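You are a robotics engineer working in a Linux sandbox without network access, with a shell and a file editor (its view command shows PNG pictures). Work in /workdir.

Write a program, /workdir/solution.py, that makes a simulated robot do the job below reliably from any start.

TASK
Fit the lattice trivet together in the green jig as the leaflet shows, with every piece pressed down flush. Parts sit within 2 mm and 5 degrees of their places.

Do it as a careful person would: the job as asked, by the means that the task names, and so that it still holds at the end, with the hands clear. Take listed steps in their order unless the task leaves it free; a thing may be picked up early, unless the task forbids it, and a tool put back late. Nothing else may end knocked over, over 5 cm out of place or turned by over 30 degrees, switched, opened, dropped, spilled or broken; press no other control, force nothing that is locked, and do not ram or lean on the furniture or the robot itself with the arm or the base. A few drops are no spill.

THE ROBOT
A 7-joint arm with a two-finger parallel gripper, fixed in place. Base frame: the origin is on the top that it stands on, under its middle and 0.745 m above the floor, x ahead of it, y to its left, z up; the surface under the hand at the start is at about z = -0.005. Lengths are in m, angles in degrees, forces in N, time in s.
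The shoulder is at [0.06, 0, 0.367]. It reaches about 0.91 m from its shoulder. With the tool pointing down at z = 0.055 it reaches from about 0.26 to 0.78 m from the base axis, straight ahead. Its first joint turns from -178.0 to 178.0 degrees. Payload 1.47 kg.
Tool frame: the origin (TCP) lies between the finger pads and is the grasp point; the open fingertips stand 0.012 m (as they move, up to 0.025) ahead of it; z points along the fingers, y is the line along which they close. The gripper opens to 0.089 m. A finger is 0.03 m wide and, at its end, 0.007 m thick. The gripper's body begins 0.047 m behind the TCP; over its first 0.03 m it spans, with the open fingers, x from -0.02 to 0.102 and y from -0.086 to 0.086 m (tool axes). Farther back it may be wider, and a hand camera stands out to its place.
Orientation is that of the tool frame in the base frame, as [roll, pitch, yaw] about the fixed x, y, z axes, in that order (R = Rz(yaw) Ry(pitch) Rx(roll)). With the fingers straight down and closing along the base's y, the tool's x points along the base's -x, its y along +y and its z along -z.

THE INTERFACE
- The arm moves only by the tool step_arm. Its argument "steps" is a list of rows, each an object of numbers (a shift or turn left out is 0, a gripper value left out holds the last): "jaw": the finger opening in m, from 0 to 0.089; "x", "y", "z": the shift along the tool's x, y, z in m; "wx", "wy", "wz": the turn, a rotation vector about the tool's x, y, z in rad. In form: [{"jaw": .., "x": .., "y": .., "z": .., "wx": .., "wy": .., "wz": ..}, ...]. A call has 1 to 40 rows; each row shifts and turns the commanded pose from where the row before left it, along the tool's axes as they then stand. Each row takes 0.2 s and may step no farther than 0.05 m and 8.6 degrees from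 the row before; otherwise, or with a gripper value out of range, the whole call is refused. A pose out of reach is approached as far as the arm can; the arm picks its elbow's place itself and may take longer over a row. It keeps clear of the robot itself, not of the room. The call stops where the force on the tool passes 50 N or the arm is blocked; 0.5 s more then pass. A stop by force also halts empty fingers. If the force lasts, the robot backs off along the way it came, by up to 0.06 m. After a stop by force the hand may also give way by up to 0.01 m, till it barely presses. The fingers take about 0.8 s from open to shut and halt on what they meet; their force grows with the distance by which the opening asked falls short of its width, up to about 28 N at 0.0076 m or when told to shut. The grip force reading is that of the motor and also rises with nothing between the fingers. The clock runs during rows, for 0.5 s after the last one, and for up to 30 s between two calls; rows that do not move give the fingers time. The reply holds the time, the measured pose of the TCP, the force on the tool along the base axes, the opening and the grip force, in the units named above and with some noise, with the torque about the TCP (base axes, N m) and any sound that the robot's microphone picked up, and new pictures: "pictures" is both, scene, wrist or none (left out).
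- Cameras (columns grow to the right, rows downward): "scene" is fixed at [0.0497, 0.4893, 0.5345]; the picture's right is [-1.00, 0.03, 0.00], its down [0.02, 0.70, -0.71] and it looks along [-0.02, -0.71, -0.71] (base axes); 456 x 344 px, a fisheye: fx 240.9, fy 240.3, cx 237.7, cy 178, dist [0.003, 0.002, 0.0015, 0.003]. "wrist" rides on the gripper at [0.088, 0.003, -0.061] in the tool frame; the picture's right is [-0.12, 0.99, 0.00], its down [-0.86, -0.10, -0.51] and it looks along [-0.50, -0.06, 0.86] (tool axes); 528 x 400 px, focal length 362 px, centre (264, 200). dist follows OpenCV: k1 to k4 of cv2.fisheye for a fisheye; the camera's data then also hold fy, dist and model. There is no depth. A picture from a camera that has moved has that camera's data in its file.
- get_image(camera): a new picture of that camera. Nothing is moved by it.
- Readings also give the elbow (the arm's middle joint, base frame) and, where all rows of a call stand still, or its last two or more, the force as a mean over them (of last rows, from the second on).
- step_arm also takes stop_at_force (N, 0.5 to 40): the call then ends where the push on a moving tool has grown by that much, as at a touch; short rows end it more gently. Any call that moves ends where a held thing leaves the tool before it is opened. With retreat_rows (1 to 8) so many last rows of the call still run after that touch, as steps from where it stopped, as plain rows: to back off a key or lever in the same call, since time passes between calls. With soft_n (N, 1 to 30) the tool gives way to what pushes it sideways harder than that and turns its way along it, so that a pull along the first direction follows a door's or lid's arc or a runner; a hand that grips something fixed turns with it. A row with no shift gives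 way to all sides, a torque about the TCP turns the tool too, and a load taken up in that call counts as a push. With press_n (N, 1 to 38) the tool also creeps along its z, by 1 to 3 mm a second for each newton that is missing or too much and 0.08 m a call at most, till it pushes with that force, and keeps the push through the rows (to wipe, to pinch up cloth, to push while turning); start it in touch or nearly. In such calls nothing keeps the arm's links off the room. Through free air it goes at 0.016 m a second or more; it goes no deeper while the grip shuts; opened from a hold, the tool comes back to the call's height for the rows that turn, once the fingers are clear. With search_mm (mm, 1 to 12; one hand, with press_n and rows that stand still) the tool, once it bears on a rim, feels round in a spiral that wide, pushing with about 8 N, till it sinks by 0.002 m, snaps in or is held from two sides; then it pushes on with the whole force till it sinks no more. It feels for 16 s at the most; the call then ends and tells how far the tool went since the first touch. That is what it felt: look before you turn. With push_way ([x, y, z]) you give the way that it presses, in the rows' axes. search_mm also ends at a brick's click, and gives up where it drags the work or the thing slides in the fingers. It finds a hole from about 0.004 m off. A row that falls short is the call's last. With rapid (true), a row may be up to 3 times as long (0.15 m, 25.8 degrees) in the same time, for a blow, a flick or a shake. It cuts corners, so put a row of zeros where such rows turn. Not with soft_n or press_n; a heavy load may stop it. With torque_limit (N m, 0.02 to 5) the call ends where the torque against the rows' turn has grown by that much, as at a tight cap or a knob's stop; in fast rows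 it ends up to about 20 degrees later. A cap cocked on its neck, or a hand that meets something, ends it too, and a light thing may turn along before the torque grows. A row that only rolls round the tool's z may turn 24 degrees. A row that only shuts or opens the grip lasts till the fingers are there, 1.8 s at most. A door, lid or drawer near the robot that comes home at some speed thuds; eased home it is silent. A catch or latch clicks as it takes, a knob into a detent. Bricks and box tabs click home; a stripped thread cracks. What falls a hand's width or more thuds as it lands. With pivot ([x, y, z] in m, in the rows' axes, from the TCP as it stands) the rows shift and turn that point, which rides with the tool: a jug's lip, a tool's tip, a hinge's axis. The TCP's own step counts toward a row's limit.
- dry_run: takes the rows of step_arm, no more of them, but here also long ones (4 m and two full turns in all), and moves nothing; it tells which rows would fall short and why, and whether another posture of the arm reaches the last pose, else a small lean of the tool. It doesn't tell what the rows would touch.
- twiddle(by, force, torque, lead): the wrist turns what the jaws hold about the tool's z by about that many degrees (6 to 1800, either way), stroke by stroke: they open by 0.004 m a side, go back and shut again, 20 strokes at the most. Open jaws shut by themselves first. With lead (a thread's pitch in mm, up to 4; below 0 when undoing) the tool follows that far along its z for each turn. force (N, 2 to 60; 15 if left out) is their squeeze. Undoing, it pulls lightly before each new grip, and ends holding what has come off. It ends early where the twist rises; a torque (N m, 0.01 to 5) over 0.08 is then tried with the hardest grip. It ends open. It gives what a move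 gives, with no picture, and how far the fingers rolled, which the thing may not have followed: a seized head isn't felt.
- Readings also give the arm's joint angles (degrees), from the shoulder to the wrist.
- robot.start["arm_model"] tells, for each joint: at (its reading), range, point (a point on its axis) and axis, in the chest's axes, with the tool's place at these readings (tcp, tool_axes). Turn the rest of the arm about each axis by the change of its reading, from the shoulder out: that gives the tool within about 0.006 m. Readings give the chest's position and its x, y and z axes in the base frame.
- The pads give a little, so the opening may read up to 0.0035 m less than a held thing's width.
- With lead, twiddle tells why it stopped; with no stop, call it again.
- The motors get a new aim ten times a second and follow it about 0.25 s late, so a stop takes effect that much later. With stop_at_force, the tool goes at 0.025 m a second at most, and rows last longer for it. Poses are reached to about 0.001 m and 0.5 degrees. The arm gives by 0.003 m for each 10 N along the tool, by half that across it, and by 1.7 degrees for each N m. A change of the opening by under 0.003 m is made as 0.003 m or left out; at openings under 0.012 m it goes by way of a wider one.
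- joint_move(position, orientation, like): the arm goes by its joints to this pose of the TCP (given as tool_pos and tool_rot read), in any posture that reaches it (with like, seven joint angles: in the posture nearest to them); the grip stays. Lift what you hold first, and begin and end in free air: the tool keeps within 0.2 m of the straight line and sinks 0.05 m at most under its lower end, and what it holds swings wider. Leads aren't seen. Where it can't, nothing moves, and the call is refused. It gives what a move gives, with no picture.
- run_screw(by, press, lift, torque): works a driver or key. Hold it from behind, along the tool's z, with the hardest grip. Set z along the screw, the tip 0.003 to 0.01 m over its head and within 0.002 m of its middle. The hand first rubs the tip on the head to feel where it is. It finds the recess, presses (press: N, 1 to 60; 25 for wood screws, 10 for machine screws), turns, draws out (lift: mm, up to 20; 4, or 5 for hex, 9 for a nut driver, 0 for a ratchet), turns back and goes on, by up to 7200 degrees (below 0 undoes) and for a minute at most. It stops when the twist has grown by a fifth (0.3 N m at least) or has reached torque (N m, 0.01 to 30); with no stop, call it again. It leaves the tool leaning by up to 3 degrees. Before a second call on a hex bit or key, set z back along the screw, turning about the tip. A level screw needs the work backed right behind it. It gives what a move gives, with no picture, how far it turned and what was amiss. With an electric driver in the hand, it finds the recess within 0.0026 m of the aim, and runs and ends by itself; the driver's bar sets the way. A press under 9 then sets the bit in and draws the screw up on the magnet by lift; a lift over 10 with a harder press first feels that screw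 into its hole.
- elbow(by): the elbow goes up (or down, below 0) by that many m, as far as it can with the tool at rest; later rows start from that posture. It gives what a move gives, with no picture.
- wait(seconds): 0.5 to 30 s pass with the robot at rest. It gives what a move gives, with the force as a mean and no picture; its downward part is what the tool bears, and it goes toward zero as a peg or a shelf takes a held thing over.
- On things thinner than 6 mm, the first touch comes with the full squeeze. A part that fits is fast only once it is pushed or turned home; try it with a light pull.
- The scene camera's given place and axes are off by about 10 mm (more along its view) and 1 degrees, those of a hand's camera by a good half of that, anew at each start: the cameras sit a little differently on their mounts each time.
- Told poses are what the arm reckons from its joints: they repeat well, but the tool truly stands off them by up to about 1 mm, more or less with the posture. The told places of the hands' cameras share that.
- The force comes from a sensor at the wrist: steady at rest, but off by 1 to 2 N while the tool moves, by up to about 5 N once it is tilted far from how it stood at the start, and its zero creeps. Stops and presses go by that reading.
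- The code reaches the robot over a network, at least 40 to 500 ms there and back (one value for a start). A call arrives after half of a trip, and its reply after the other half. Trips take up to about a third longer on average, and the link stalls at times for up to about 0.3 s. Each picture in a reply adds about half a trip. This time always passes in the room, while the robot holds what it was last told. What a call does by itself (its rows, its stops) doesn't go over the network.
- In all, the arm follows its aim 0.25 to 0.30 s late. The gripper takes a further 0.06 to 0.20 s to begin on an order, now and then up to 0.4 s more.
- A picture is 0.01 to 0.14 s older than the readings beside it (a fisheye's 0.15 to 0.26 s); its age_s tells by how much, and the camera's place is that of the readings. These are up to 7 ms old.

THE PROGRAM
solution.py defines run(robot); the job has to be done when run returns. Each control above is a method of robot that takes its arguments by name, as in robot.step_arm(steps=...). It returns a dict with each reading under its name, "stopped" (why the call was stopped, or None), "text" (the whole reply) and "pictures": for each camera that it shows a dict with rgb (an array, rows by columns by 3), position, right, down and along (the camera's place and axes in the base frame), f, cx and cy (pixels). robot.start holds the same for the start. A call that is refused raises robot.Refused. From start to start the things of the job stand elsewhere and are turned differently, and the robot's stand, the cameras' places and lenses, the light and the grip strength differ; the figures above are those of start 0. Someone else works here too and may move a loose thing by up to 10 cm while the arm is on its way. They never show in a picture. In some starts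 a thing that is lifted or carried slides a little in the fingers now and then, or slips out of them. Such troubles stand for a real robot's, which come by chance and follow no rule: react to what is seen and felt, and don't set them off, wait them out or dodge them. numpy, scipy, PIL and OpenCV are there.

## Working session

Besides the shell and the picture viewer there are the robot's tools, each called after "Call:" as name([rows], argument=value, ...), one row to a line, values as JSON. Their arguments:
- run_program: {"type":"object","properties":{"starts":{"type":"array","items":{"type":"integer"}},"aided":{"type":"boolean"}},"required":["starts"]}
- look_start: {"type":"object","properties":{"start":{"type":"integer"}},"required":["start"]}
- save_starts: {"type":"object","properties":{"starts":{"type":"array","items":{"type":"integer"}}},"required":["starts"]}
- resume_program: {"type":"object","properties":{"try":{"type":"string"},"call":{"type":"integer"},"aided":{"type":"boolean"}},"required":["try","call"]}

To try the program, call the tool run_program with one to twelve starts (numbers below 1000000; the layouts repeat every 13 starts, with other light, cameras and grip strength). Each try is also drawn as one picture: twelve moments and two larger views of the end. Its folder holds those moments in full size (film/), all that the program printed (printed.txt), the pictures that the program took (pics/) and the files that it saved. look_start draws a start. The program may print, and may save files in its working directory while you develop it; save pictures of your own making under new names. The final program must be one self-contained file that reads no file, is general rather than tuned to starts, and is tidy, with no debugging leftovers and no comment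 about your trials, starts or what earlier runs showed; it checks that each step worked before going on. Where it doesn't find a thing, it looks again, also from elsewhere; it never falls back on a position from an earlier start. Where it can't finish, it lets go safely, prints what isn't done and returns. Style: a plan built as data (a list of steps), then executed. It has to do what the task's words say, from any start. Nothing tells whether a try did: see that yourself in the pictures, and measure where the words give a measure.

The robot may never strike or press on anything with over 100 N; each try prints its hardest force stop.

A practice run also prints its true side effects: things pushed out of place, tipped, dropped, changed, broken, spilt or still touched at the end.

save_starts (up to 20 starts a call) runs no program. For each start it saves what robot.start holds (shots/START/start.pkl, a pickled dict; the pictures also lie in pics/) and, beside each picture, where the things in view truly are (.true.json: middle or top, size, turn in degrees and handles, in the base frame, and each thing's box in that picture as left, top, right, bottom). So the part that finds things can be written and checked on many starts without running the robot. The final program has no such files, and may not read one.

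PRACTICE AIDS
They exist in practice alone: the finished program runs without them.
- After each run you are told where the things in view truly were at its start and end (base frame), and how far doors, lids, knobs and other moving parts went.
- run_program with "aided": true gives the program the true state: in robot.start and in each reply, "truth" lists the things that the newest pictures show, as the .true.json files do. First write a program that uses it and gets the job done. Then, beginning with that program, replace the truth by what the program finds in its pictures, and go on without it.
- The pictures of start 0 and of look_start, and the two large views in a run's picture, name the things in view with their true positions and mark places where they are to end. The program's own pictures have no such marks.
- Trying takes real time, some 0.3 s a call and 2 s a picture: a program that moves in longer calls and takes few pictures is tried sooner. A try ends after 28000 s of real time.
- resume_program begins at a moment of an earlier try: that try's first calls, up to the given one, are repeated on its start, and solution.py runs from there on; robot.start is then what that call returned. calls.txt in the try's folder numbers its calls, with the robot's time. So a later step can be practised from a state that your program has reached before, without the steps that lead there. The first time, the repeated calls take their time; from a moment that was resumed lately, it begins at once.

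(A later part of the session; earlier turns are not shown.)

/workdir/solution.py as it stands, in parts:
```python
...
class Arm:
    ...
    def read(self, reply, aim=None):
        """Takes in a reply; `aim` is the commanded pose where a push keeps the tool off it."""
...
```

```bash
cd /workdir && sed -n 760,1090p solution.py
```

```text
        for height in (50 * MM, 80 * MM, 120 * MM):
            self.arm.travel(frame(z=height) @ piece @ grip)
            seen, fit = self.measure(self.arm.view(), kind, piece, (3, 2, 0.3, 0, 2))
            if fit.support > 0.45 and fit.ends > 0.3:
                return seen
        raise Setback("the piece isn't where it was seen")

    def grasp(self, kind, piece):
        """Shuts the fingers on an upright piece: its pose in the tool's frame."""
        arm = self.arm
        grip = self.grip(piece, HANDLING[kind].grips, HANDLING[kind].depth)
        arm.jaws(28 * MM)
        piece = self.hover(kind, piece, grip)
        arm.go(frame(z=16 * MM) @ piece @ grip)
        arm.go(piece @ grip, stride=4 * MM, stop_at_force=6)
        arm.jaws(0)
        if not self.holding():
            raise Setback(f"the fingers shut to {arm.width / MM:.1f} mm")
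        hold = inv(arm.pose) @ piece
        return frame(hold[0, 3], 0, hold[2, 3], 180, angles(hold)[1], 0)

    def let_go(self):
        """Eases off, opens the fingers a little and lifts them clear."""
        arm = self.arm
        arm.move(arm.pose)
        arm.jaws(max(arm.width + 5.5 * MM, 11 * MM))
        arm.move(frame(z=45 * MM) @ arm.pose, stride=10 * MM)

    def back_off(self):
        """Puts down what the fingers still hold, and lifts them clear."""
        if self.holding() or self.holding(HEIGHT):
            self.arm.move(frame(z=-0.1) @ self.arm.pose, stride=3 * MM, stop_at_force=3)
        self.let_go()

    def draw_holder(self, strips):
        """Draws the long strips' holder a little nearer, by its nearest strip."""
        self.grasp("long", strips[0])
        self.holder_drawn = True
        middle = self.last_seen["long"]
        turn = np.clip(wrap(bearing(middle) - heading(strips[0])) / 4, -16, 16)
        self.last_seen["long"] = frame(*self.jig[:3, 1] * 32 * MM) @ middle
        self.arm.move(self.last_seen["long"] @ frame(yaw=turn) @ inv(middle) @ self.arm.pose,
                      stride=3 * MM, stop_at_force=10)
        self.let_go()

    def take_new(self, step):
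        """Grasps the next piece in its holder, having noted how things look before it moves."""
        kind = step.kind
        pieces = self.find(kind)
        easy = frame(-PITCH / 2, pitch=-16) @ DOWN @ frame(z=-TIP)
        if kind == "long" and not self.holder_drawn and not in_reach(pieces[-1] @ easy):
            self.draw_holder(pieces)
            pieces = self.find(kind)
        bench = self.bench(0, 0)
        area = frame(*(0.45 * pieces[0] + 0.35 * self.jig + 0.2 * bench)[:2, 3], bench[2, 3])
        self.records.append(Record(step, pieces[0], area, self.survey(area)))
        return self.grasp(kind, pieces[0])

    def sight_seat(self, view, step, held):
        """The seat as the jig and the strips in it show it from just above."""
        seat = self.seat(step)
        things = [("jig", self.jig)] + [(s.kind, self.seat(s)) for s in self.done]
        boxes = [self.box(kind, pose) for kind, pose in things[1:] + [(step.kind, held)]]

        def moved(v):
            return seat @ frame(*v[:3] * MM, yaw=v[3])

        def poses(v):
            return [inv(view.camera) @ moved(v) @ inv(seat) @ pose @ scaled(self.size) for _, pose in things]

        fit = fit_outlines([(view, kind) for kind, _ in things], poses, (1, 1, 0.5, 0.3), (1.9, 1), boxes)
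        return moved(fit.values)

    def insert(self, step, hold):
        """Carries the held piece over its seat and feels it in."""
        arm, how = self.arm, HANDLING[step.kind]
        over = frame(z=28 * MM) @ self.seat(step) @ inv(hold)
        arm.go(frame(z=12 * MM) @ arm.pose, stride=4 * MM)
        arm.travel(over, stride=25 * MM)
        view = arm.view()
        if not self.holding():
            raise Setback("the piece slipped out of the fingers")
        held, _ = self.measure(view, "held " + step.kind, view.tool @ hold, (0, 0.3, 0, 0, 0.2), (2, 1))
        hold, seat = inv(view.tool) @ held, self.sight_seat(view, step, held)
        arm.go(frame(z=how.rim * self.size + 5 * MM) @ seat @ inv(hold), stride=8 * MM)

        def feel(along, across, home):
            goal = seat @ frame(along * MM, across * MM) @ inv(hold)
            arm.go(frame(z=arm.pose[2, 3] - goal[2, 3] - 1.2 * MM) @ goal)
            return arm.lower(goal, how.push, home)

        slid = 0.0
        for tries, shift in enumerate(FEELS):
            if feel(*shift, how.home + slid) < how.home + slid:
                return
            arm.go(frame(z=how.hop + MM) @ arm.pose, stride=4 * MM)
            if step.kind != "diagonal" and not tries:
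                # A touch on the rim tells how far the strip has slid down in the fingers.
                arm.go(frame(z=how.rim * self.size + 10 * MM) @ seat @ inv(hold), stride=4 * MM)
                slid = max(0.0, feel(7, 10, np.inf) - how.rim * self.size)
                arm.go(frame(z=5 * MM) @ arm.pose)
        self.set_down(hold, self.bench(BENCH, HEIGHT))
        raise Setback("the piece didn't go into its place")

    def press_on(self, spot, force, room=7 * MM):
        """Presses a spot with the shut fingertips: how far over the spot they come to rest."""
        arm = self.arm
        goal = spot @ frame(z=TIP) @ DOWN
        if arm.width > 2 * MM:
            arm.jaws(0)
        arm.travel(frame(z=room) @ goal)
        height = arm.press(goal, force)
        arm.move(frame(z=room + force * GIVE) @ arm.pose)
        return height

    def press_home(self, step):
        """Presses a piece down, with the fingertips across it, and makes sure by touch that it is flush."""
        for along in step.presses:
            spot = outward(self.seat(step) @ frame(x=along * self.size, yaw=90))
            for force in (20, 36, 36):
                height = self.press_on(spot, force)
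                if height < MM:
                    break
            if abs(height) > 1.5 * MM:
                raise Setback(f"its top is {height / MM:+.1f} mm off flush")

    def seated(self, view, step):
        boxes = [self.box(s.kind, self.seat(s)) for s in self.done if s is not step]
        seat = self.seat(step)
        piece, fit = self.measure(view, step.kind, seat, (2, 1, 0.5, 0.5, 1), (2, 1), boxes)
        return fit.support > (0.52 if step.kind == "diagonal" else 0.72) and apart(piece, seat) < 2.5 * MM

    def seen_seated(self, step):
        return self.seated(self.arm.look(self.seat(step), 0.2, lean=20), step)

    # Getting back a piece that has fallen.

    def bench(self, gap, height):
        """A place over the bare table, before the side of the jig's plate that faces the robot."""
        return self.jig @ frame(0, (PLATE[1] + gap) * self.size, (height - PLATE_TOP) * self.size)

    def survey(self, area):
        return [self.arm.look(area, 0.5, 0, lean, roll) for lean, roll in SURVEY]

    def find_stray(self, step):
        """Where a piece lies that has left its holder, unless the one last taken is back in its slot."""
        kind = step.kind
        records = [record for record in reversed(self.records) if record.step.kind == kind]
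        if records and records[0].step is step:
            slot = records[0].slot
            if any(apart(piece, slot) < 25 * MM for piece in self.pieces_near(kind, slot)):
                return None
        for record in records:
            colour = np.log(np.median(self.colours[kind], 0) + 8)
            pairs = list(zip(record.views, self.survey(record.area)))
            strays = [stray for stray in spot_strays(pairs, kind, colour, self.size, record.area)
                      if record.step is step or self.beside_jig(stray)]
            if strays:
                return min(strays, key=lambda stray: self.misses(stray) // 2)
        return None

    def misses(self, piece):
        """How often the fingers have found no hold at a place."""
        return sum(apart(piece, place) < 15 * MM for place in self.missed)

    def reach_down(self, piece, along, opening):
        """Sinks the fingertips past the axis of a piece, or onto what is in the way: the height left."""
        arm = self.arm
        spot = frame(*apply(piece, [along, 0, 0]), yaw=heading(piece))
        goal = spot @ self.grip(spot, ((0.0, 36),), 0)
        arm.rise(self.jig[2, 3] + 40 * MM + TIP)
        arm.jaws(opening)
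        arm.travel(frame(z=self.jig[2, 3] + 40 * MM - spot[2, 3]) @ goal)
        arm.move(frame(z=MM) @ goal, stride=2.5 * MM, stop_at_force=4)
        left = arm.lower(goal, 2)
        arm.move(frame(z=0.5 * MM) @ arm.pose)
        return left

    def pinch(self, piece, along=0.0, opening=28 * MM):
        """Lifts a piece, on whatever face it lies: its middle in the tool's frame, if it came along."""
        arm = self.arm
        if self.reach_down(piece, along, opening) < 5 * MM:
            arm.jaws(0)
        grip = arm.pose
        arm.move(frame(z=20 * MM) @ grip, stride=4 * MM, stop_at_force=8)
        if self.holding() or self.holding(HEIGHT):
            return inv(grip) @ piece
        if 2 * MM < arm.width < opening - 3 * MM:
            arm.move(grip, stride=4 * MM, stop_at_force=4)
            self.let_go()
        return None

    def free_side(self, piece):
        """The way across a piece that leads away from what an open finger lands on."""
        arm = self.arm
        self.reach_down(piece, 0.0, 28 * MM)
        free = arm.torque
        arm.lower(frame(z=-2 * MM) @ arm.pose, 5)
        away = -np.sign((arm.torque - free) @ piece[:3, 0]) * piece[:3, 1]
        arm.go(frame(z=20 * MM) @ arm.pose)
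        return away

    def draw_clear(self, piece):
        """Draws a piece aside under the shut fingertips; lengthwise if that hasn't moved it before."""
        arm = self.arm
        if self.misses(piece) % 2:
            way = self.free_side(piece) * 36 * MM
        else:
            axis = frame(yaw=heading(piece))[:3, 0]
            way = np.sign((piece - self.jig)[:3, 3] @ axis) * axis * 70 * MM
        self.reach_down(piece, 0.0, 0)
        arm.lower(frame(z=-2 * MM) @ arm.pose, 2)
        arm.move(frame(*way) @ arm.aim, stride=3 * MM, stop_at_force=8)

    def bring_down(self, hold, place):
        """Carries the held piece over a place and sinks it till it touches the table."""
        arm = self.arm
        if hold is None:
            raise Setback("the fingers didn't get hold of the piece")
        goal = place @ inv(hold)
        level = max(arm.pose[2, 3], goal[2, 3] + 44 * MM)
        arm.go(frame(z=level - arm.pose[2, 3]) @ arm.pose, stride=8 * MM)
        arm.travel(frame(z=10 * MM) @ goal, stride=20 * MM)
        arm.lower(frame(z=-2 * MM) @ goal, 2)

    def set_down(self, hold, place):
        self.bring_down(hold, place)
        self.let_go()

    def lay_flat(self):
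        """Tips a piece that stands before the plate onto its face."""
        self.reach_down(self.bench(BENCH - 16 * MM, HEIGHT), 0.0, 0)
        self.arm.move(frame(*self.jig[:3, 1] * 20 * MM) @ self.arm.pose, stride=2 * MM, stop_at_force=5)

    def lift_flat(self, kind):
        """Lifts the piece that lies flat before the plate, with its upper edge toward the plate."""
        flat = self.bench(BENCH, THICK / 2)
        if kind != "diagonal":
            side = notched_side(self.arm.look(flat, 0.24, lean=20), kind, self.size, self.bench(BENCH, THICK))
            if side is None:
                raise Setback("the piece isn't seen where it was laid")
            if (side > 0) == (kind == "short"):
                # The half turn takes two grips.
                turned = self.bench(72 * MM, THICK / 2) @ frame(yaw=30)
                self.set_down(self.pinch(flat), turned @ frame(yaw=180))
                return self.pinch(turned)
        return self.pinch(flat)

    def stand_up(self, kind):
        """Tips a flat piece over the plate's rim, so that it comes to stand, and lifts it by its faces."""
        arm = self.arm
        self.bring_down(self.lift_flat(kind), self.bench(2.5 * MM, PLATE_TOP + THICK / 2))
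        arm.move(arm.pose)
        arm.jaws(arm.width + 4.5 * MM)
        arm.move(frame(*self.jig[:3, 1] * 4 * MM) @ arm.pose, stride=0.5 * MM)
        hold = self.pinch(self.bench(8 * MM, 13 * MM), opening=26 * MM)
        if not self.holding():
            raise Setback("the piece couldn't be stood on edge")
        return hold @ frame(z=-4 * MM)

    def take_stray(self, kind, stray):
        """Brings a fallen piece to the bare table, stands it up there and grasps it anew."""
        for share, opening in PINCHES:
            with suppress(Setback):
                hold = self.pinch(stray, share * LENGTH[kind], opening * MM)
                if hold is not None:
                    break
        else:
            self.missed.append(stray)
            self.draw_clear(stray)
            raise Setback("the fingers found no hold where the piece lay")
        if self.holding(HEIGHT):
            self.set_down(hold, self.bench(BENCH, THICK / 2))
            hold = self.stand_up(kind)
        self.set_down(hold, self.bench(BENCH, HEIGHT / 2))
        piece = self.standing(kind, self.bench(BENCH, HEIGHT))
        if piece is None:
            self.lay_flat()
            raise Setback("the piece isn't seen standing the right way up")
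        return self.grasp(kind, piece)

    # A whole step.

    def fit_piece(self, step, stray):
        self.insert(step, self.take_new(step) if stray is None else self.take_stray(step.kind, stray))
        self.let_go()
        if not self.seated(self.arm.view(), step):
            raise Setback("it isn't seen in its place")

    def carry_out(self, step):
        for attempt in range(ATTEMPTS):
            try:
                # A piece that is seen in its seat is only pressed again, but every fourth attempt takes it anew.
                if attempt % 4 == 0 or not self.seen_seated(step):
                    self.fit_piece(step, self.find_stray(step) if attempt else None)
                self.press_home(step)
                if attempt and not self.seen_seated(step):
                    raise Setback("it isn't seen in its place after the press")
            except Setback as setback:
                print(f"{step.name}: {setback}")
                self.back_off()
            else:
                self.done.append(step)
                return
        raise Setback(f"{step.name} couldn't be fitted")

    def inspect(self):
        """Looks at the whole trivet; pieces that seem amiss are pressed and looked at once more."""
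        view = self.arm.look(self.jig, 0.26)
        for step in [step for step in self.done if not self.seated(view, step)]:
            self.done.remove(step)
            self.press_home(step)
            if not self.seen_seated(step):
                raise Setback(f"{step.name} isn't seen in its place")
            self.done.append(step)


def run(robot):
    plan = make_plan()
    job = Job(robot)
    try:
        job.find_jig()
        for step in plan:
            job.carry_out(step)
        job.inspect()
        print("The trivet is fitted together and pressed flush.")
    except (Setback, robot.Refused) as setback:
        job.back_off()
        print(f"Stopped: {setback}. Not done: {', '.join(s.name for s in plan if s not in job.done)}.")
```

```bash
cd /workdir && python3 - <<'E'
import ast,re,collections
src=open('solution.py').read()
t=ast.parse(src)
names=collections.Counter(n.id for n in ast.walk(t) if isinstance(n,ast.Name) and isinstance(n.ctx,ast.Load))
attrs=collections.Counter(n.attr for n in ast.walk(t) if isinstance(n,ast.Attribute) and isinstance(n.ctx,ast.Load))
for n in ast.walk(t):
    if isinstance(n,(ast.FunctionDef,ast.ClassDef)) and not names[n.name] and not attrs[n.name] and not n.name.startswith('__'): print('unused def',n.name)
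    if isinstance(n,(ast.Import,ast.ImportFrom)):
        for a in n.names:
            if not names[a.asname or a.name]: print('unused import',a.name)
    if isinstance(n,ast.Attribute) and isinstance(n.ctx,ast.Store) and not attrs[n.attr]: print('unused attr',n.attr)
for n in t.body:
    if isinstance(n,ast.Assign):
        for m in ast.walk(n.targets[0]):
            if isinstance(m,ast.Name) and not names[m.id]: print('unused const',m.id)
import builtins
top={m.id for n in t.body if isinstance(n,ast.Assign) for m in ast.walk(n.targets[0]) if isinstance(m,ast.Name)}|{n.name for n in t.body if isinstance(n,(ast.FunctionDef,ast.ClassDef))}|{a.asname or a.name for n in t.body if isinstance(n,(ast.Import,ast.ImportFrom)) for a in n.names}
def fns(node):
    for n in node.body:
        if isinstance(n,ast.FunctionDef): yield n
        if isinstance(n,ast.ClassDef): yield from fns(n)
for f in fns(t):
    st={n.id for n in ast.walk(f) if isinstance(n,ast.Name) and isinstance(n.ctx,ast.Store)}|{n.arg for n in ast.walk(f) if isinstance(n,ast.arg)}|{n.name for n in ast.walk(f) if isinstance(n,(ast.FunctionDef,ast.ExceptHandler)) and n is not f and n.name}
    ld={n.id for n in ast.walk(f) if isinstance(n,ast.Name) and isinstance(n.ctx,ast.Load)}
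    u=st-ld-{'_','self'}
    if u: print(f.name,'unused local',u)
    d=ld-st-top-set(dir(builtins))
    if d: print(f.name,'undefined',d)
print(max(map(len,src.splitlines())), re.findall(r'truth|open\(|imwrite|DROPS|start \d',src))
E
```

```text
unused def run
116 []
```

Call:
run_program(starts=[3900,3901,3902,3903,3904,3905,3906,3907,3908,3909,3910,3911])

```text
start 3900: the program ran to its end; ended at 956 s after 671 calls; force stops 0; side effects: none; picture: runs/079_start3900/film.png
truly, at the start (base frame, m): short trivet strip middle [0.699, -0.149, 0.014], turned -158.0 degrees; long trivet strip middle [0.712, -0.344, 0.014], turned 11.0 degrees; short trivet strip middle [0.716, -0.191, 0.014], turned -158.0 degrees; long trivet strip middle [0.72, -0.389, 0.014], turned 11.0 degrees; short trivet strip middle [0.71, -0.243, 0.014], turned -157.0 degrees; long trivet strip middle [0.729, -0.434, 0.014], turned 11.0 degrees; pale diagonal middle [0.311, -0.247, 0.014], turned -9.0 degrees; pale diagonal middle [0.303, -0.292, 0.014], turned -9.0 degrees; pale diagonal middle [0.296, -0.337, 0.014], turned -11.0 degrees; pale diagonal middle [0.289, -0.382, 0.014], turned 172.0 degrees
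truly, at the end (base frame, m): short trivet strip middle [0.435, -0.351, 0.017], turned 94.0 degrees; long trivet strip middle [0.488, -0.348, 0.017], turned 4.0 degrees; short trivet strip middle [0.488, -0.348, 0.017], turned 94.0 degrees; long trivet strip middle [0.491, -0.401, 0.017], turned 4.0 degrees; short trivet strip middle [0.541, -0.344, 0.017], turned 94.0 degrees; long trivet strip middle [0.484, -0.295, 0.017], turned 4.0 degrees; pale diagonal middle [0.516, -0.373, 0.017], turned 48.0 degrees; pale diagonal middle [0.513, -0.32, 0.017], turned -42.0 degrees; pale diagonal middle [0.463, -0.376, 0.017], turned -41.0 degrees; pale diagonal middle [0.46, -0.324, 0.017], turned -132.0 degrees; leaflet middle [0.437, -0.553, 0.118], turned -175.0 degrees; diagonal holder middle [0.3, -0.315, 0.003], turned 171.0 degrees; long strip holder middle [0.717, -0.359, 0.003], turned 179.0 degrees; short strip holder middle [0.716, -0.192, 0.003], turned -158.0 degrees
The trivet is fitted together and pressed flush.

start 3901: the program ran to its end; ended at 1105 s after 743 calls; force stops 0; side effects: none; picture: runs/079_start3901/film.png
truly, at the start (base frame, m): short trivet strip middle [0.649, -0.16, 0.012], turned 166.0 degrees; short trivet strip middle [0.638, -0.204, 0.012], turned 166.0 degrees; long trivet strip middle [0.717, -0.474, 0.012], turned -33.0 degrees; short trivet strip middle [0.627, -0.249, 0.012], turned 166.0 degrees; long trivet strip middle [0.692, -0.513, 0.012], turned -33.0 degrees; pale diagonal middle [0.263, -0.15, 0.012], turned -10.0 degrees; pale diagonal middle [0.255, -0.195, 0.012], turned -10.0 degrees; pale diagonal middle [0.247, -0.24, 0.012], turned -10.0 degrees; pale diagonal middle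 [0.24, -0.286, 0.012], turned -10.0 degrees; short strip holder middle [0.638, -0.204, 0.0], turned 166.0 degrees
truly, at the end (base frame, m): short trivet strip middle [0.388, -0.398, 0.014], turned 87.0 degrees; long trivet strip middle [0.441, -0.401, 0.014], turned -3.0 degrees; short trivet strip middle [0.441, -0.401, 0.014], turned 87.0 degrees; long trivet strip middle [0.438, -0.454, 0.014], turned -3.0 degrees; short trivet strip middle [0.494, -0.404, 0.014], turned 87.0 degrees; long trivet strip middle [0.444, -0.348, 0.014], turned -3.0 degrees; pale diagonal middle [0.466, -0.429, 0.014], turned 41.0 degrees; pale diagonal middle [0.469, -0.376, 0.014], turned -48.0 degrees; pale diagonal middle [0.413, -0.426, 0.014], turned -48.0 degrees; pale diagonal middle [0.416, -0.373, 0.014], turned 41.0 degrees; leaflet middle [0.354, -0.611, 0.116], turned 179.0 degrees; diagonal holder middle [0.251, -0.218, 0.0], turned 170.0 degrees; short strip holder middle [0.638, -0.204, 0.0], turned 166.0 degrees; long strip holder middle [0.727, -0.449, 0.0], turned 147.0 degrees
diagonal 1: the arm stopped: stopped in row 11: the held thing left the tool; the commanded pose is now the measured one
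The trivet is fitted together and pressed flush.

start 3902: the program ran to its end; ended at 840 s after 659 calls; force stops 0; side effects: none; picture: runs/079_start3902/film.png
truly, at the start (base frame, m): short trivet strip middle [0.691, -0.203, 0.014], turned 180.0 degrees; long trivet strip middle [0.622, -0.462, 0.014], turned 21.0 degrees; short trivet strip middle [0.691, -0.249, 0.014], turned 180.0 degrees; long trivet strip middle [0.638, -0.504, 0.014], turned 21.0 degrees; short trivet strip middle [0.69, -0.294, 0.014], turned 180.0 degrees; long trivet strip middle [0.654, -0.547, 0.014], turned 21.0 degrees; pale diagonal middle [0.163, -0.265, 0.014], turned 21.0 degrees; pale diagonal middle [0.179, -0.308, 0.014], turned 21.0 degrees; pale diagonal middle [0.195, -0.351, 0.014], turned 21.0 degrees; pale diagonal middle [0.211, -0.394, 0.014], turned 21.0 degrees; diagonal holder middle [0.187, -0.33, 0.002], turned -159.0 degrees; short strip holder middle [0.691, -0.249, 0.002], turned 180.0 degrees; long strip holder middle [0.638, -0.504, 0.002], turned -159.0 degrees; leaflet middle [0.233, -0.612, 0.126], turned 172.0 degrees
truly, at the end (base frame, m): short trivet strip middle [0.374, -0.414, 0.016], turned 84.0 degrees; long trivet strip middle [0.427, -0.419, 0.016], turned -6.0 degrees; short trivet strip middle [0.427, -0.42, 0.016], turned 84.0 degrees; long trivet strip middle [0.421, -0.472, 0.016], turned -6.0 degrees; short trivet strip middle [0.48, -0.425, 0.016], turned 84.0 degrees; long trivet strip middle [0.433, -0.367, 0.016], turned -6.0 degrees; pale diagonal middle [0.451, -0.449, 0.016], turned 39.0 degrees; pale diagonal middle [0.457, -0.396, 0.016], turned -52.0 degrees; pale diagonal middle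 [0.398, -0.443, 0.016], turned -51.0 degrees; pale diagonal middle [0.404, -0.391, 0.016], turned 38.0 degrees; long strip holder middle [0.637, -0.472, 0.002], turned -175.0 degrees; diagonal holder middle [0.187, -0.33, 0.002], turned -159.0 degrees; leaflet middle [0.233, -0.612, 0.126], turned 172.0 degrees; short strip holder middle [0.691, -0.249, 0.002], turned 180.0 degrees
The trivet is fitted together and pressed flush.

start 3903: the program ran to its end; ended at 856 s after 655 calls; force stops 0; side effects: none; picture: runs/079_start3903/film.png
truly, at the start (base frame, m): short trivet strip middle [0.6, -0.118, 0.018], turned 164.0 degrees; long trivet strip middle [0.678, -0.414, 0.018], turned 6.0 degrees; short trivet strip middle [0.588, -0.16, 0.018], turned 164.0 degrees; long trivet strip middle [0.683, -0.458, 0.018], turned 6.0 degrees; short trivet strip middle [0.576, -0.203, 0.018], turned 164.0 degrees; long trivet strip middle [0.688, -0.502, 0.018], turned 6.0 degrees; pale diagonal middle [0.254, -0.306, 0.018], turned -47.0 degrees; pale diagonal middle [0.222, -0.336, 0.018], turned -47.0 degrees; pale diagonal middle [0.19, -0.367, 0.018], turned -47.0 degrees; pale diagonal middle [0.158, -0.397, 0.018], turned -47.0 degrees; leaflet middle [0.334, -0.598, 0.127], turned -178.0 degrees; diagonal holder middle [0.206, -0.351, 0.008], turned 133.0 degrees; worn sleeve middle [0.024, -0.34, 0.037], turned -169.0 degrees
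truly, at the end (base frame, m): short trivet strip middle [0.459, -0.393, 0.02], turned 89.0 degrees; long trivet strip middle [0.458, -0.393, 0.02], turned -1.0 degrees; short trivet strip middle [0.408, -0.392, 0.02], turned 89.0 degrees; long trivet strip middle [0.457, -0.443, 0.02], turned -1.0 degrees; short trivet strip middle [0.509, -0.394, 0.02], turned 89.0 degrees; long trivet strip middle [0.459, -0.342, 0.02], turned -1.0 degrees; pale diagonal middle [0.485, -0.368, 0.02], turned -46.0 degrees; pale diagonal middle [0.483, -0.419, 0.02], turned 44.0 degrees; pale diagonal middle [0.433, -0.418, 0.02], turned -46.0 degrees; pale diagonal middle [0.433, -0.366, 0.02], turned 44.0 degrees; leaflet middle [0.334, -0.598, 0.127], turned -178.0 degrees; diagonal holder middle [0.206, -0.351, 0.008], turned 133.0 degrees; long strip holder middle [0.683, -0.426, 0.008], turned 175.0 degrees; short strip holder middle [0.588, -0.16, 0.008], turned 164.0 degrees; worn sleeve middle [0.024, -0.34, 0.037], turned -169.0 degrees
The trivet is fitted together and pressed flush.

start 3904: the program ran to its end; ended at 941 s after 637 calls; force stops 0; side effects: none; picture: runs/079_start3904/film.png
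truly, at the start (base frame, m): short trivet strip middle [0.163, 0.613, 0.017], turned -76.0 degrees; long trivet strip middle [0.406, 0.678, 0.017], turned 77.0 degrees; short trivet strip middle [0.205, 0.623, 0.017], turned -76.0 degrees; long trivet strip middle [0.448, 0.668, 0.017], turned 77.0 degrees; short trivet strip middle [0.247, 0.633, 0.017], turned -76.0 degrees; long trivet strip middle [0.49, 0.658, 0.017], turned 77.0 degrees; pale diagonal middle [0.188, 0.207, 0.017], turned 76.0 degrees; pale diagonal middle [0.23, 0.197, 0.017], turned 76.0 degrees; pale diagonal middle [0.272, 0.187, 0.017], turned 76.0 degrees; pale diagonal middle [0.314, 0.177, 0.017], turned 76.0 degrees; short strip holder middle [0.205, 0.623, 0.007], turned -76.0 degrees; diagonal holder middle [0.251, 0.192, 0.007], turned -104.0 degrees
truly, at the end (base frame, m): short trivet strip middle [0.365, 0.354, 0.019], turned 177.0 degrees; long trivet strip middle [0.368, 0.404, 0.019], turned 87.0 degrees; short trivet strip middle [0.368, 0.404, 0.019], turned 177.0 degrees; long trivet strip middle [0.418, 0.402, 0.019], turned 87.0 degrees; short trivet strip middle [0.37, 0.454, 0.019], turned 177.0 degrees; long trivet strip middle [0.318, 0.407, 0.019], turned 87.0 degrees; pale diagonal middle [0.394, 0.428, 0.019], turned 132.0 degrees; pale diagonal middle [0.344, 0.431, 0.019], turned 42.0 degrees; pale diagonal middle [0.392, 0.378, 0.019], turned 43.0 degrees; pale diagonal middle [0.342, 0.381, 0.019], turned 132.0 degrees; leaflet middle [0.576, 0.354, 0.122], turned -96.0 degrees; diagonal holder middle [0.251, 0.192, 0.007], turned -104.0 degrees; short strip holder middle [0.205, 0.623, 0.007], turned -76.0 degrees; long strip holder middle [0.448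, 0.668, 0.007], turned -103.0 degrees
The trivet is fitted together and pressed flush.

start 3905: the program ran to its end; ended at 1100 s after 644 calls; force stops 0; side effects: none; picture: runs/079_start3905/film.png
truly, at the start (base frame, m): short trivet strip middle [0.602, -0.087, 0.014], turned -157.0 degrees; long trivet strip middle [0.729, -0.269, 0.014], turned 3.0 degrees; short trivet strip middle [0.608, -0.132, 0.014], turned -157.0 degrees; long trivet strip middle [0.732, -0.311, 0.014], turned 3.0 degrees; short trivet strip middle [0.635, -0.165, 0.014], turned -157.0 degrees; long trivet strip middle [0.734, -0.354, 0.014], turned 3.0 degrees; pale diagonal middle [0.247, -0.259, 0.014], turned -4.0 degrees; pale diagonal middle [0.244, -0.302, 0.014], turned -4.0 degrees; pale diagonal middle [0.241, -0.344, 0.014], turned -4.0 degrees; pale diagonal middle [0.238, -0.387, 0.014], turned -4.0 degrees; short strip holder middle [0.618, -0.126, 0.003], turned -157.0 degrees
truly, at the end (base frame, m): short trivet strip middle [0.45, -0.335, 0.015], turned 96.0 degrees; long trivet strip middle [0.499, -0.33, 0.015], turned 6.0 degrees; short trivet strip middle [0.499, -0.33, 0.015], turned 96.0 degrees; long trivet strip middle [0.504, -0.379, 0.015], turned 6.0 degrees; short trivet strip middle [0.548, -0.324, 0.015], turned 96.0 degrees; long trivet strip middle [0.493, -0.281, 0.015], turned 6.0 degrees; pale diagonal middle [0.526, -0.351, 0.015], turned 51.0 degrees; pale diagonal middle [0.521, -0.302, 0.015], turned -39.0 degrees; pale diagonal middle [0.477, -0.357, 0.015], turned -38.0 degrees; pale diagonal middle [0.472, -0.308, 0.015], turned 51.0 degrees; leaflet middle [0.426, -0.55, 0.126], turned -177.0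 degrees; long strip holder middle [0.732, -0.312, 0.003], turned -176.0 degrees; short strip holder middle [0.619, -0.127, 0.003], turned -157.0 degrees; diagonal holder middle [0.243, -0.323, 0.003], turned 176.0 degrees
The trivet is fitted together and pressed flush.

start 3906: the program ran to its end; ended at 991 s after 723 calls; force stops 0; side effects: none; picture: runs/079_start3906/film.png
truly, at the start (base frame, m): short trivet strip middle [0.594, -0.237, 0.012], turned -161.0 degrees; long trivet strip middle [0.656, -0.481, 0.012], turned -9.0 degrees; short trivet strip middle [0.609, -0.282, 0.012], turned -161.0 degrees; long trivet strip middle [0.648, -0.528, 0.012], turned -9.0 degrees; short trivet strip middle [0.625, -0.327, 0.012], turned -161.0 degrees; long trivet strip middle [0.64, -0.575, 0.012], turned -9.0 degrees; pale diagonal middle [0.188, -0.278, 0.012], turned 171.0 degrees; pale diagonal middle [0.182, -0.325, 0.012], turned -8.0 degrees; pale diagonal middle [0.176, -0.372, 0.012], turned -8.0 degrees; pale diagonal middle [0.169, -0.419, 0.012], turned -8.0 degrees; diagonal holder middle [0.179, -0.349, 0.0], turned 172.0 degrees; short strip holder middle [0.609, -0.282, 0.0], turned -161.0 degrees
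truly, at the end (base frame, m): short trivet strip middle [0.313, -0.377, 0.014], turned 84.0 degrees; long trivet strip middle [0.368, -0.382, 0.014], turned -6.0 degrees; short trivet strip middle [0.367, -0.383, 0.014], turned 84.0 degrees; long trivet strip middle [0.361, -0.437, 0.014], turned -6.0 degrees; short trivet strip middle [0.422, -0.389, 0.014], turned 84.0 degrees; long trivet strip middle [0.374, -0.328, 0.014], turned -6.0 degrees; pale diagonal middle [0.392, -0.412, 0.014], turned 39.0 degrees; pale diagonal middle [0.398, -0.358, 0.014], turned -51.0 degrees; pale diagonal middle [0.337, -0.407, 0.014], turned -51.0 degrees; pale diagonal middle [0.343, -0.352, 0.014], turned -141.0 degrees; leaflet middle [0.234, -0.571, 0.118], turned 172.0 degrees; diagonal holder middle [0.179, -0.349, 0.0], turned 172.0 degrees; short strip holder middle [0.609, -0.282, 0.0], turned -161.0 degrees; long strip holder middle [0.653, -0.499, 0.0], turned 162.0 degrees; worn sleeve middle [-0.031, -0.275, 0.027], turned 141.0 degrees
The trivet is fitted together and pressed flush.

start 3907: the program ran to its end; ended at 1015 s after 664 calls; force stops 0; side effects: none; picture: runs/079_start3907/film.png
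truly, at the start (base frame, m): short trivet strip middle [0.572, 0.397, 0.011], turned -171.0 degrees; long trivet strip middle [0.816, 0.203, 0.011], turned 14.0 degrees; short trivet strip middle [0.578, 0.355, 0.011], turned -171.0 degrees; long trivet strip middle [0.826, 0.163, 0.011], turned 14.0 degrees; short trivet strip middle [0.584, 0.314, 0.011], turned -171.0 degrees; long trivet strip middle [0.837, 0.122, 0.011], turned 14.0 degrees; pale diagonal middle [0.318, 0.121, 0.011], turned 36.0 degrees; pale diagonal middle [0.342, 0.087, 0.011], turned 36.0 degrees; pale diagonal middle [0.367, 0.053, 0.011], turned 36.0 degrees; pale diagonal middle [0.391, 0.019, 0.011], turned 36.0 degrees
truly, at the end (base frame, m): short trivet strip middle [0.655, 0.1, 0.013], turned 130.0 degrees; long trivet strip middle [0.618, 0.068, 0.013], turned 40.0 degrees; short trivet strip middle [0.618, 0.069, 0.013], turned 130.0 degrees; long trivet strip middle [0.649, 0.031, 0.013], turned 40.0 degrees; short trivet strip middle [0.581, 0.038, 0.013], turned 130.0 degrees; long trivet strip middle [0.587, 0.106, 0.013], turned 40.0 degrees; pale diagonal middle [0.653, 0.065, 0.013], turned 85.0 degrees; pale diagonal middle [0.621, 0.103, 0.013], turned -5.0 degrees; pale diagonal middle [0.615, 0.034, 0.013], turned -5.0 degrees; pale diagonal middle [0.584, 0.071, 0.013], turned 85.0 degrees; leaflet middle [0.7, -0.143, 0.118], turned -144.0 degrees; long strip holder middle [0.826, 0.162, 0.001], turned -165.0 degrees; diagonal holder middle [0.355, 0.07, 0.001], turned -144.0 degrees; short strip holder middle [0.578, 0.355, 0.001], turned -171.0 degrees; worn sleeve middle [0.248, -0.13, 0.03], turned -167.0 degrees
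The trivet is fitted together and pressed flush.

start 3908: the program ran to its end; ended at 910 s after 645 calls; force stops 0; side effects: none; picture: runs/079_start3908/film.png
truly, at the start (base frame, m): short trivet strip middle [0.731, -0.035, 0.014], turned 171.0 degrees; long trivet strip middle [0.776, -0.272, 0.014], turned -11.0 degrees; short trivet strip middle [0.715, -0.078, 0.014], turned 171.0 degrees; long trivet strip middle [0.767, -0.315, 0.014], turned -11.0 degrees; short trivet strip middle [0.709, -0.121, 0.014], turned 171.0 degrees; long trivet strip middle [0.758, -0.358, 0.014], turned -11.0 degrees; pale diagonal middle [0.277, -0.113, 0.014], turned -14.0 degrees; pale diagonal middle [0.266, -0.156, 0.014], turned -14.0 degrees; pale diagonal middle [0.256, -0.199, 0.014], turned -14.0 degrees; short strip holder middle [0.715, -0.078, 0.004], turned 171.0 degrees
truly, at the end (base frame, m): short trivet strip middle [0.57, -0.302, 0.016], turned 97.0 degrees; long trivet strip middle [0.519, -0.309, 0.016], turned 7.0 degrees; short trivet strip middle [0.468, -0.315, 0.016], turned 97.0 degrees; long trivet strip middle [0.525, -0.359, 0.016], turned 7.0 degrees; short trivet strip middle [0.519, -0.309, 0.016], turned 97.0 degrees; long trivet strip middle [0.513, -0.258, 0.016], turned 7.0 degrees; pale diagonal middle [0.547, -0.331, 0.016], turned 51.0 degrees; pale diagonal middle [0.542, -0.28, 0.016], turned -38.0 degrees; pale diagonal middle [0.496, -0.337, 0.016], turned -38.0 degrees; pale diagonal middle [0.49, -0.286, 0.016], turned 52.0 degrees; leaflet middle [0.455, -0.529, 0.122], turned -173.0 degrees; long strip holder middle [0.767, -0.315, 0.004], turned 169.0 degrees; diagonal holder middle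 [0.261, -0.177, 0.004], turned 166.0 degrees; short strip holder middle [0.715, -0.077, 0.004], turned 171.0 degrees
The trivet is fitted together and pressed flush.

start 3909: the program ran to its end; ended at 1066 s after 725 calls; force stops 0; side effects: none; picture: runs/079_start3909/film.png
truly, at the start (base frame, m): short trivet strip middle [0.694, -0.119, 0.014], turned 168.0 degrees; long trivet strip middle [0.699, -0.373, 0.014], turned -9.0 degrees; short trivet strip middle [0.685, -0.161, 0.014], turned 168.0 degrees; long trivet strip middle [0.692, -0.415, 0.014], turned -9.0 degrees; short trivet strip middle [0.67, -0.202, 0.014], turned 168.0 degrees; long trivet strip middle [0.685, -0.458, 0.014], turned -9.0 degrees; pale diagonal middle [0.247, -0.228, 0.014], turned -38.0 degrees; pale diagonal middle [0.221, -0.262, 0.014], turned -38.0 degrees; pale diagonal middle [0.195, -0.296, 0.014], turned -38.0 degrees; pale diagonal middle [0.168, -0.329, 0.014], turned 141.0 degrees; diagonal holder middle [0.208, -0.279, 0.004], turned 142.0 degrees; worn sleeve middle [0.048, -0.299, 0.033], turned -146.0 degrees; leaflet middle [0.35, -0.591, 0.123], turned 180.0 degrees
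truly, at the end (base frame, m): short trivet strip middle [0.457, -0.372, 0.016], turned 90.0 degrees; long trivet strip middle [0.457, -0.372, 0.016], turned 0.0 degrees; short trivet strip middle [0.507, -0.372, 0.016], turned 90.0 degrees; long trivet strip middle [0.458, -0.421, 0.016], turned 0.0 degrees; short trivet strip middle [0.408, -0.372, 0.016], turned 90.0 degrees; long trivet strip middle [0.457, -0.322, 0.016], turned 0.0 degrees; pale diagonal middle [0.482, -0.397, 0.016], turned 45.0 degrees; pale diagonal middle [0.482, -0.347, 0.016], turned -45.0 degrees; pale diagonal middle [0.433, -0.397, 0.016], turned -44.0 degrees; pale diagonal middle [0.433, -0.347, 0.016], turned -135.0 degrees; leaflet middle [0.35, -0.591, 0.123], turned 180.0 degrees; long strip holder middle [0.692, -0.414, 0.004], turned 171.0 degrees; diagonal holder middle [0.208, -0.279, 0.004], turned 142.0 degrees; worn sleeve middle [0.048, -0.299, 0.033], turned -146.0 degrees
short strip 3: the arm stopped: stopped in row 8: the held thing left the tool; the commanded pose is now the measured one
The trivet is fitted together and pressed flush.

start 3910: the program ran to its end; ended at 899 s after 660 calls; force stops 0; side effects: none; picture: runs/079_start3910/film.png
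truly, at the start (base frame, m): short trivet strip middle [0.612, -0.089, 0.016], turned -150.0 degrees; long trivet strip middle [0.764, -0.341, 0.016], turned -6.0 degrees; short trivet strip middle [0.635, -0.129, 0.016], turned -150.0 degrees; long trivet strip middle [0.759, -0.387, 0.016], turned -6.0 degrees; short trivet strip middle [0.658, -0.169, 0.016], turned -150.0 degrees; long trivet strip middle [0.755, -0.433, 0.016], turned -6.0 degrees; pale diagonal middle [0.317, -0.115, 0.016], turned -4.0 degrees; pale diagonal middle [0.314, -0.162, 0.016], turned -3.0 degrees; pale diagonal middle [0.31, -0.208, 0.016], turned -4.0 degrees; pale diagonal middle [0.307, -0.254, 0.016], turned -4.0 degrees; diagonal holder middle [0.312, -0.185, 0.005], turned 176.0 degrees; leaflet middle [0.386, -0.545, 0.12], turned 176.0 degrees
truly, at the end (base frame, m): short trivet strip middle [0.44, -0.349, 0.018], turned 92.0 degrees; long trivet strip middle [0.494, -0.347, 0.018], turned 2.0 degrees; short trivet strip middle [0.494, -0.347, 0.018], turned 92.0 degrees; long trivet strip middle [0.495, -0.4, 0.018], turned 2.0 degrees; short trivet strip middle [0.547, -0.345, 0.018], turned 92.0 degrees; long trivet strip middle [0.492, -0.294, 0.018], turned 2.0 degrees; pale diagonal middle [0.521, -0.373, 0.018], turned 47.0 degrees; pale diagonal middle [0.52, -0.319, 0.018], turned -43.0 degrees; pale diagonal middle [0.468, -0.375, 0.018], turned -43.0 degrees; pale diagonal middle [0.466, -0.321, 0.018], turned 47.0 degrees; leaflet middle [0.386, -0.545, 0.12], turned 176.0 degrees; short strip holder middle [0.635, -0.129, 0.005], turned -150.0 degrees; diagonal holder middle [0.312, -0.185, 0.005], turned 176.0 degrees; long strip holder middle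 [0.761, -0.357, 0.005], turned 168.0 degrees
The trivet is fitted together and pressed flush.

start 3911: the program ran to its end; ended at 844 s after 662 calls; force stops 0; side effects: none; picture: runs/079_start3911/film.png
truly, at the start (base frame, m): short trivet strip middle [0.69, -0.039, 0.015], turned 161.0 degrees; long trivet strip middle [0.732, -0.312, 0.015], turned 20.0 degrees; short trivet strip middle [0.675, -0.083, 0.015], turned 161.0 degrees; long trivet strip middle [0.748, -0.355, 0.015], turned 20.0 degrees; short trivet strip middle [0.652, -0.123, 0.015], turned 162.0 degrees; long trivet strip middle [0.764, -0.398, 0.015], turned 20.0 degrees; pale diagonal middle [0.263, -0.281, 0.015], turned 7.0 degrees; pale diagonal middle [0.269, -0.326, 0.015], turned 7.0 degrees; pale diagonal middle [0.275, -0.372, 0.015], turned 7.0 degrees; pale diagonal middle [0.28, -0.418, 0.015], turned 7.0 degrees; short strip holder middle [0.675, -0.083, 0.004], turned 161.0 degrees
truly, at the end (base frame, m): short trivet strip middle [0.552, -0.316, 0.017], turned 96.0 degrees; long trivet strip middle [0.499, -0.322, 0.017], turned 7.0 degrees; short trivet strip middle [0.499, -0.322, 0.017], turned 96.0 degrees; long trivet strip middle [0.505, -0.374, 0.017], turned 6.0 degrees; short trivet strip middle [0.446, -0.328, 0.017], turned 96.0 degrees; long trivet strip middle [0.493, -0.269, 0.017], turned 6.0 degrees; pale diagonal middle [0.523, -0.292, 0.017], turned -39.0 degrees; pale diagonal middle [0.529, -0.345, 0.017], turned 52.0 degrees; pale diagonal middle [0.476, -0.351, 0.017], turned -38.0 degrees; pale diagonal middle [0.47, -0.299, 0.017], turned 51.0 degrees; leaflet middle [0.469, -0.549, 0.123], turned -173.0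 degrees; diagonal holder middle [0.272, -0.349, 0.004], turned -173.0 degrees; long strip holder middle [0.74, -0.325, 0.004], turned -171.0 degrees; short strip holder middle [0.675, -0.083, 0.004], turned 161.0 degrees
The trivet is fitted together and pressed flush.
```

```bash
cd /workdir && ls runs/079_start3901 runs/079_start3901/film && cat runs/079_start3901/printed.txt && cat > /tmp/chk.py <<'E'
import numpy as np
from scipy.optimize import least_squares
D={
3900:("435,-351,17,94;488,-348,17,94;541,-344,17,94","488,-348,17,4;491,-401,17,4;484,-295,17,4","516,-373,17,48;513,-320,17,-42;463,-376,17,-41;460,-324,17,-132"),
3901:("388,-398,14,87;441,-401,14,87;494,-404,14,87","441,-401,14,-3;438,-454,14,-3;444,-348,14,-3","466,-429,14,41;469,-376,14,-48;413,-426,14,-48;416,-373,14,41"),
3902:("374,-414,16,84;427,-420,16,84;480,-425,16,84","427,-419,16,-6;421,-472,16,-6;433,-367,16,-6","451,-449,16,39;457,-396,16,-52;398,-443,16,-51;404,-391,16,38"),
3903:("459,-393,20,89;408,-392,20,89;509,-394,20,89","458,-393,20,-1;457,-443,20,-1;459,-342,20,-1","485,-368,20,-46;483,-419,20,44;433,-418,20,-46;433,-366,20,44"),
3904:("365,354,19,177;368,404,19,177;370,454,19,177","368,404,19,87;418,402,19,87;318,407,19,87","394,428,19,132;344,431,19,42;392,378,19,43;342,381,19,132"),
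3905:("450,-335,15,96;499,-330,15,96;548,-324,15,96","499,-330,15,6;504,-379,15,6;493,-281,15,6","526,-351,15,51;521,-302,15,-39;477,-357,15,-38;472,-308,15,51"),
3906:("313,-377,14,84;367,-383,14,84;422,-389,14,84","368,-382,14,-6;361,-437,14,-6;374,-328,14,-6","392,-412,14,39;398,-358,14,-51;337,-407,14,-51;343,-352,14,-141"),
3907:("655,100,13,130;618,69,13,130;581,38,13,130","618,68,13,40;649,31,13,40;587,106,13,40","653,65,13,85;621,103,13,-5;615,34,13,-5;584,71,13,85"),
3908:("570,-302,16,97;468,-315,16,97;519,-309,16,97","519,-309,16,7;525,-359,16,7;513,-258,16,7","547,-331,16,51;542,-280,16,-38;496,-337,16,-38;490,-286,16,52"),
3909:("457,-372,16,90;507,-372,16,90;408,-372,16,90","457,-372,16,0;458,-421,16,0;457,-322,16,0","482,-397,16,45;482,-347,16,-45;433,-397,16,-44;433,-347,16,-135"),
3910:("440,-349,18,92;494,-347,18,92;547,-345,18,92","494,-347,18,2;495,-400,18,2;492,-294,18,2","521,-373,18,47;520,-319,18,-43;468,-375,18,-43;466,-321,18,47"),
3911:("552,-316,17,96;499,-322,17,96;446,-328,17,96","499,-322,17,7;505,-374,17,6;493,-269,17,6","523,-292,17,-39;529,-345,17,52;476,-351,17,-38;470,-299,17,51"),
}
M=[[(k*52,0,90) for k in(-1,0,1)],[(0,k*52,0) for k in(-1,0,1)],[(a*26,b*26,-45*a*b) for a in(1,-1) for b in(1,-1)]]
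for s,g in D.items():
    G=[np.array([[float(v) for v in p.split(',')] for p in t.split(';')]) for t in g]
    A=np.vstack(G)
    def res(v,ang=False):
        c,n=np.cos(np.radians(v[2])),np.sin(np.radians(v[2]));out=[];an=[];used=0
        for P,m in zip(G,M):
            m=np.array(m,float);q=v[3]*m[:,:2]@np.array([[c,n],[-n,c]])+v[:2]
            j=np.linalg.norm(P[:,None,:2]-q,axis=2).argmin(1);used+=len(set(j))
            out.append(P[:,:2]-q[j]);an+=list((P[:,3]-m[j,2]-v[2]+90)%180-90)
        return (np.vstack(out),an,used) if ang else np.vstack(out).ravel()
    v=least_squares(res,[*A[:,:2].mean(0),G[1][0,3],1]).x
    e,an,u=res(v,True)
    print(s,'seats',u,'max xy %.1f mm'%np.linalg.norm(e,axis=1).max(),'z spread',np.ptp(A[:,2]),'max ang %.1f'%np.abs(an).max())
E
python3 /tmp/chk.py
```

```text
runs/079_start3901:
calls.txt
film
film.png
pics
printed.txt
solution.py

runs/079_start3901/film:
00_0s.png
01_41s.png
02_80s.png
03_134s.png
04_191s.png
05_268s.png
06_375s.png
07_512s.png
08_666s.png
09_823s.png
10_964s.png
11_1105s.png
diagonal 1: the arm stopped: stopped in row 11: the held thing left the tool; the commanded pose is now the measured one
The trivet is fitted together and pressed flush.
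3900 seats 10 max xy 0.8 mm z spread 0.0 max ang 0.7
3901 seats 10 max xy 0.0 mm z spread 0.0 max ang 0.8
3902 seats 10 max xy 0.7 mm z spread 0.0 max ang 0.8
3903 seats 10 max xy 1.0 mm z spread 0.0 max ang 0.2
3904 seats 10 max xy 0.6 mm z spread 0.0 max ang 0.9
3905 seats 10 max xy 0.6 mm z spread 0.0 max ang 0.6
3906 seats 10 max xy 0.9 mm z spread 0.0 max ang 0.4
3907 seats 10 max xy 0.8 mm z spread 0.0 max ang 0.1
3908 seats 10 max xy 0.7 mm z spread 0.0 max ang 0.8
3909 seats 10 max xy 0.6 mm z spread 0.0 max ang 0.8
3910 seats 10 max xy 0.6 mm z spread 0.0 max ang 0.1
3911 seats 10 max xy 0.6 mm z spread 0.0 max ang 0.6
```

View /workdir/runs/079_start3909/film.png

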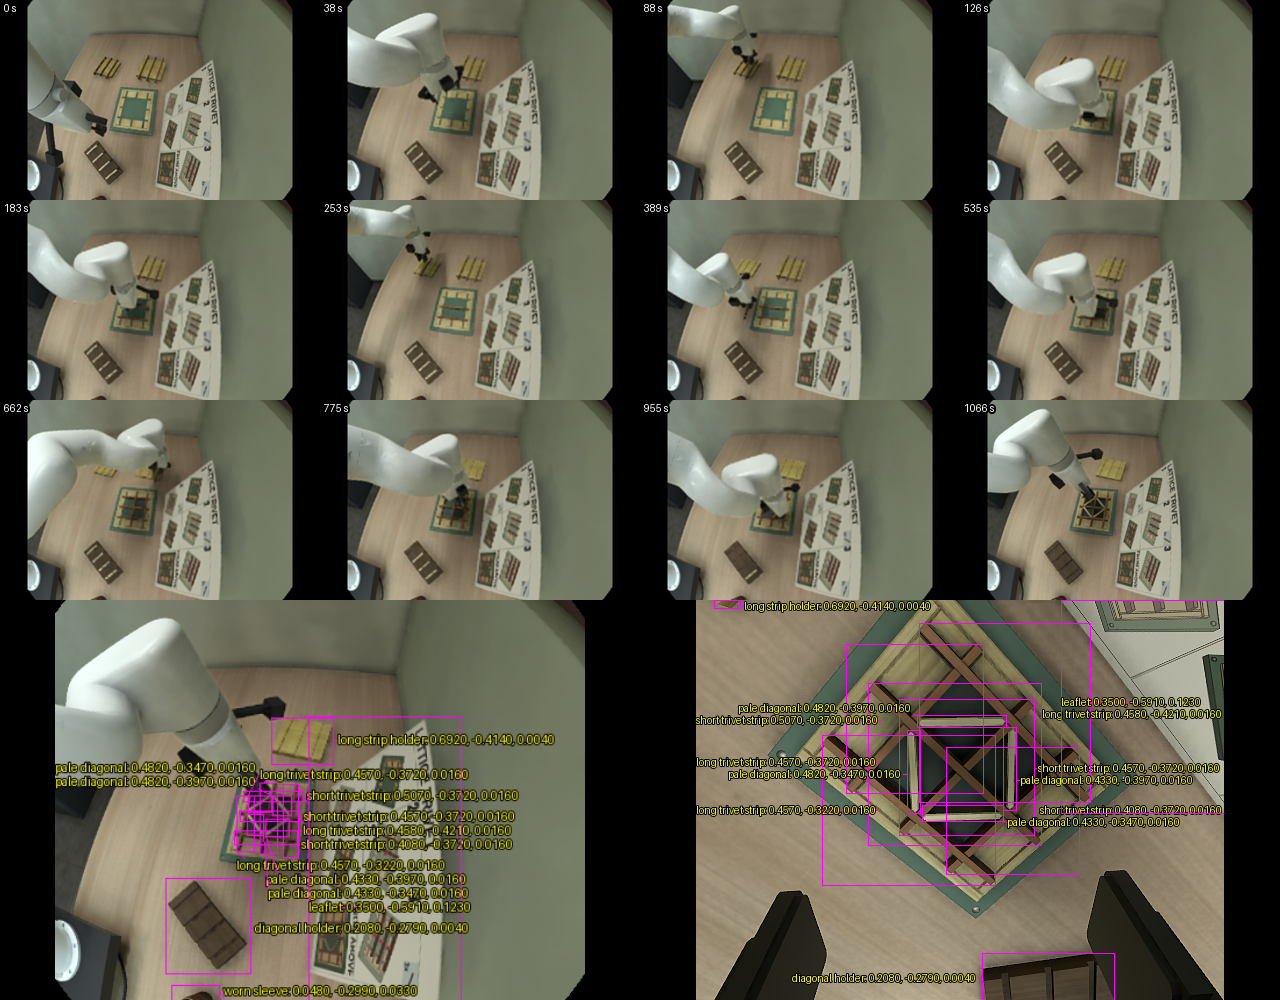

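```bash
cd /workdir && ls runs/079_start3900/pics | head -8 && ls runs/079_start3900/pics | wc -l && python3 - <<'E'
import glob,cv2,numpy as np
ends=[];firsts=[]
for s in range(3900,3912):
    p=sorted(glob.glob(f'runs/079_start{s}/pics/*wrist*.png'))
    a=cv2.resize(cv2.imread(p[-1]),(396,300),interpolation=cv2.INTER_AREA);cv2.putText(a,str(s),(5,20),0,0.6,(0,255,255),2);ends.append(a)
    b=cv2.imread(sorted(glob.glob(f'runs/079_start{s}/film/*.png'))[0]);b=cv2.resize(b,(456,344));cv2.putText(b,str(s),(5,20),0,0.6,(0,255,255),2);firsts.append(b)
cv2.imwrite('/tmp/ends079.png',np.vstack([np.hstack(ends[i:i+4]) for i in (0,4,8)]))
cv2.imwrite('/tmp/firsts079.png',np.vstack([np.hstack(firsts[i:i+4]) for i in (0,4,8)]))
E
```

```text
000_scene.json
000_scene.png
000_wrist.json
000_wrist.png
007_wrist.json
007_wrist.png
015_wrist.json
015_wrist.png
172
```

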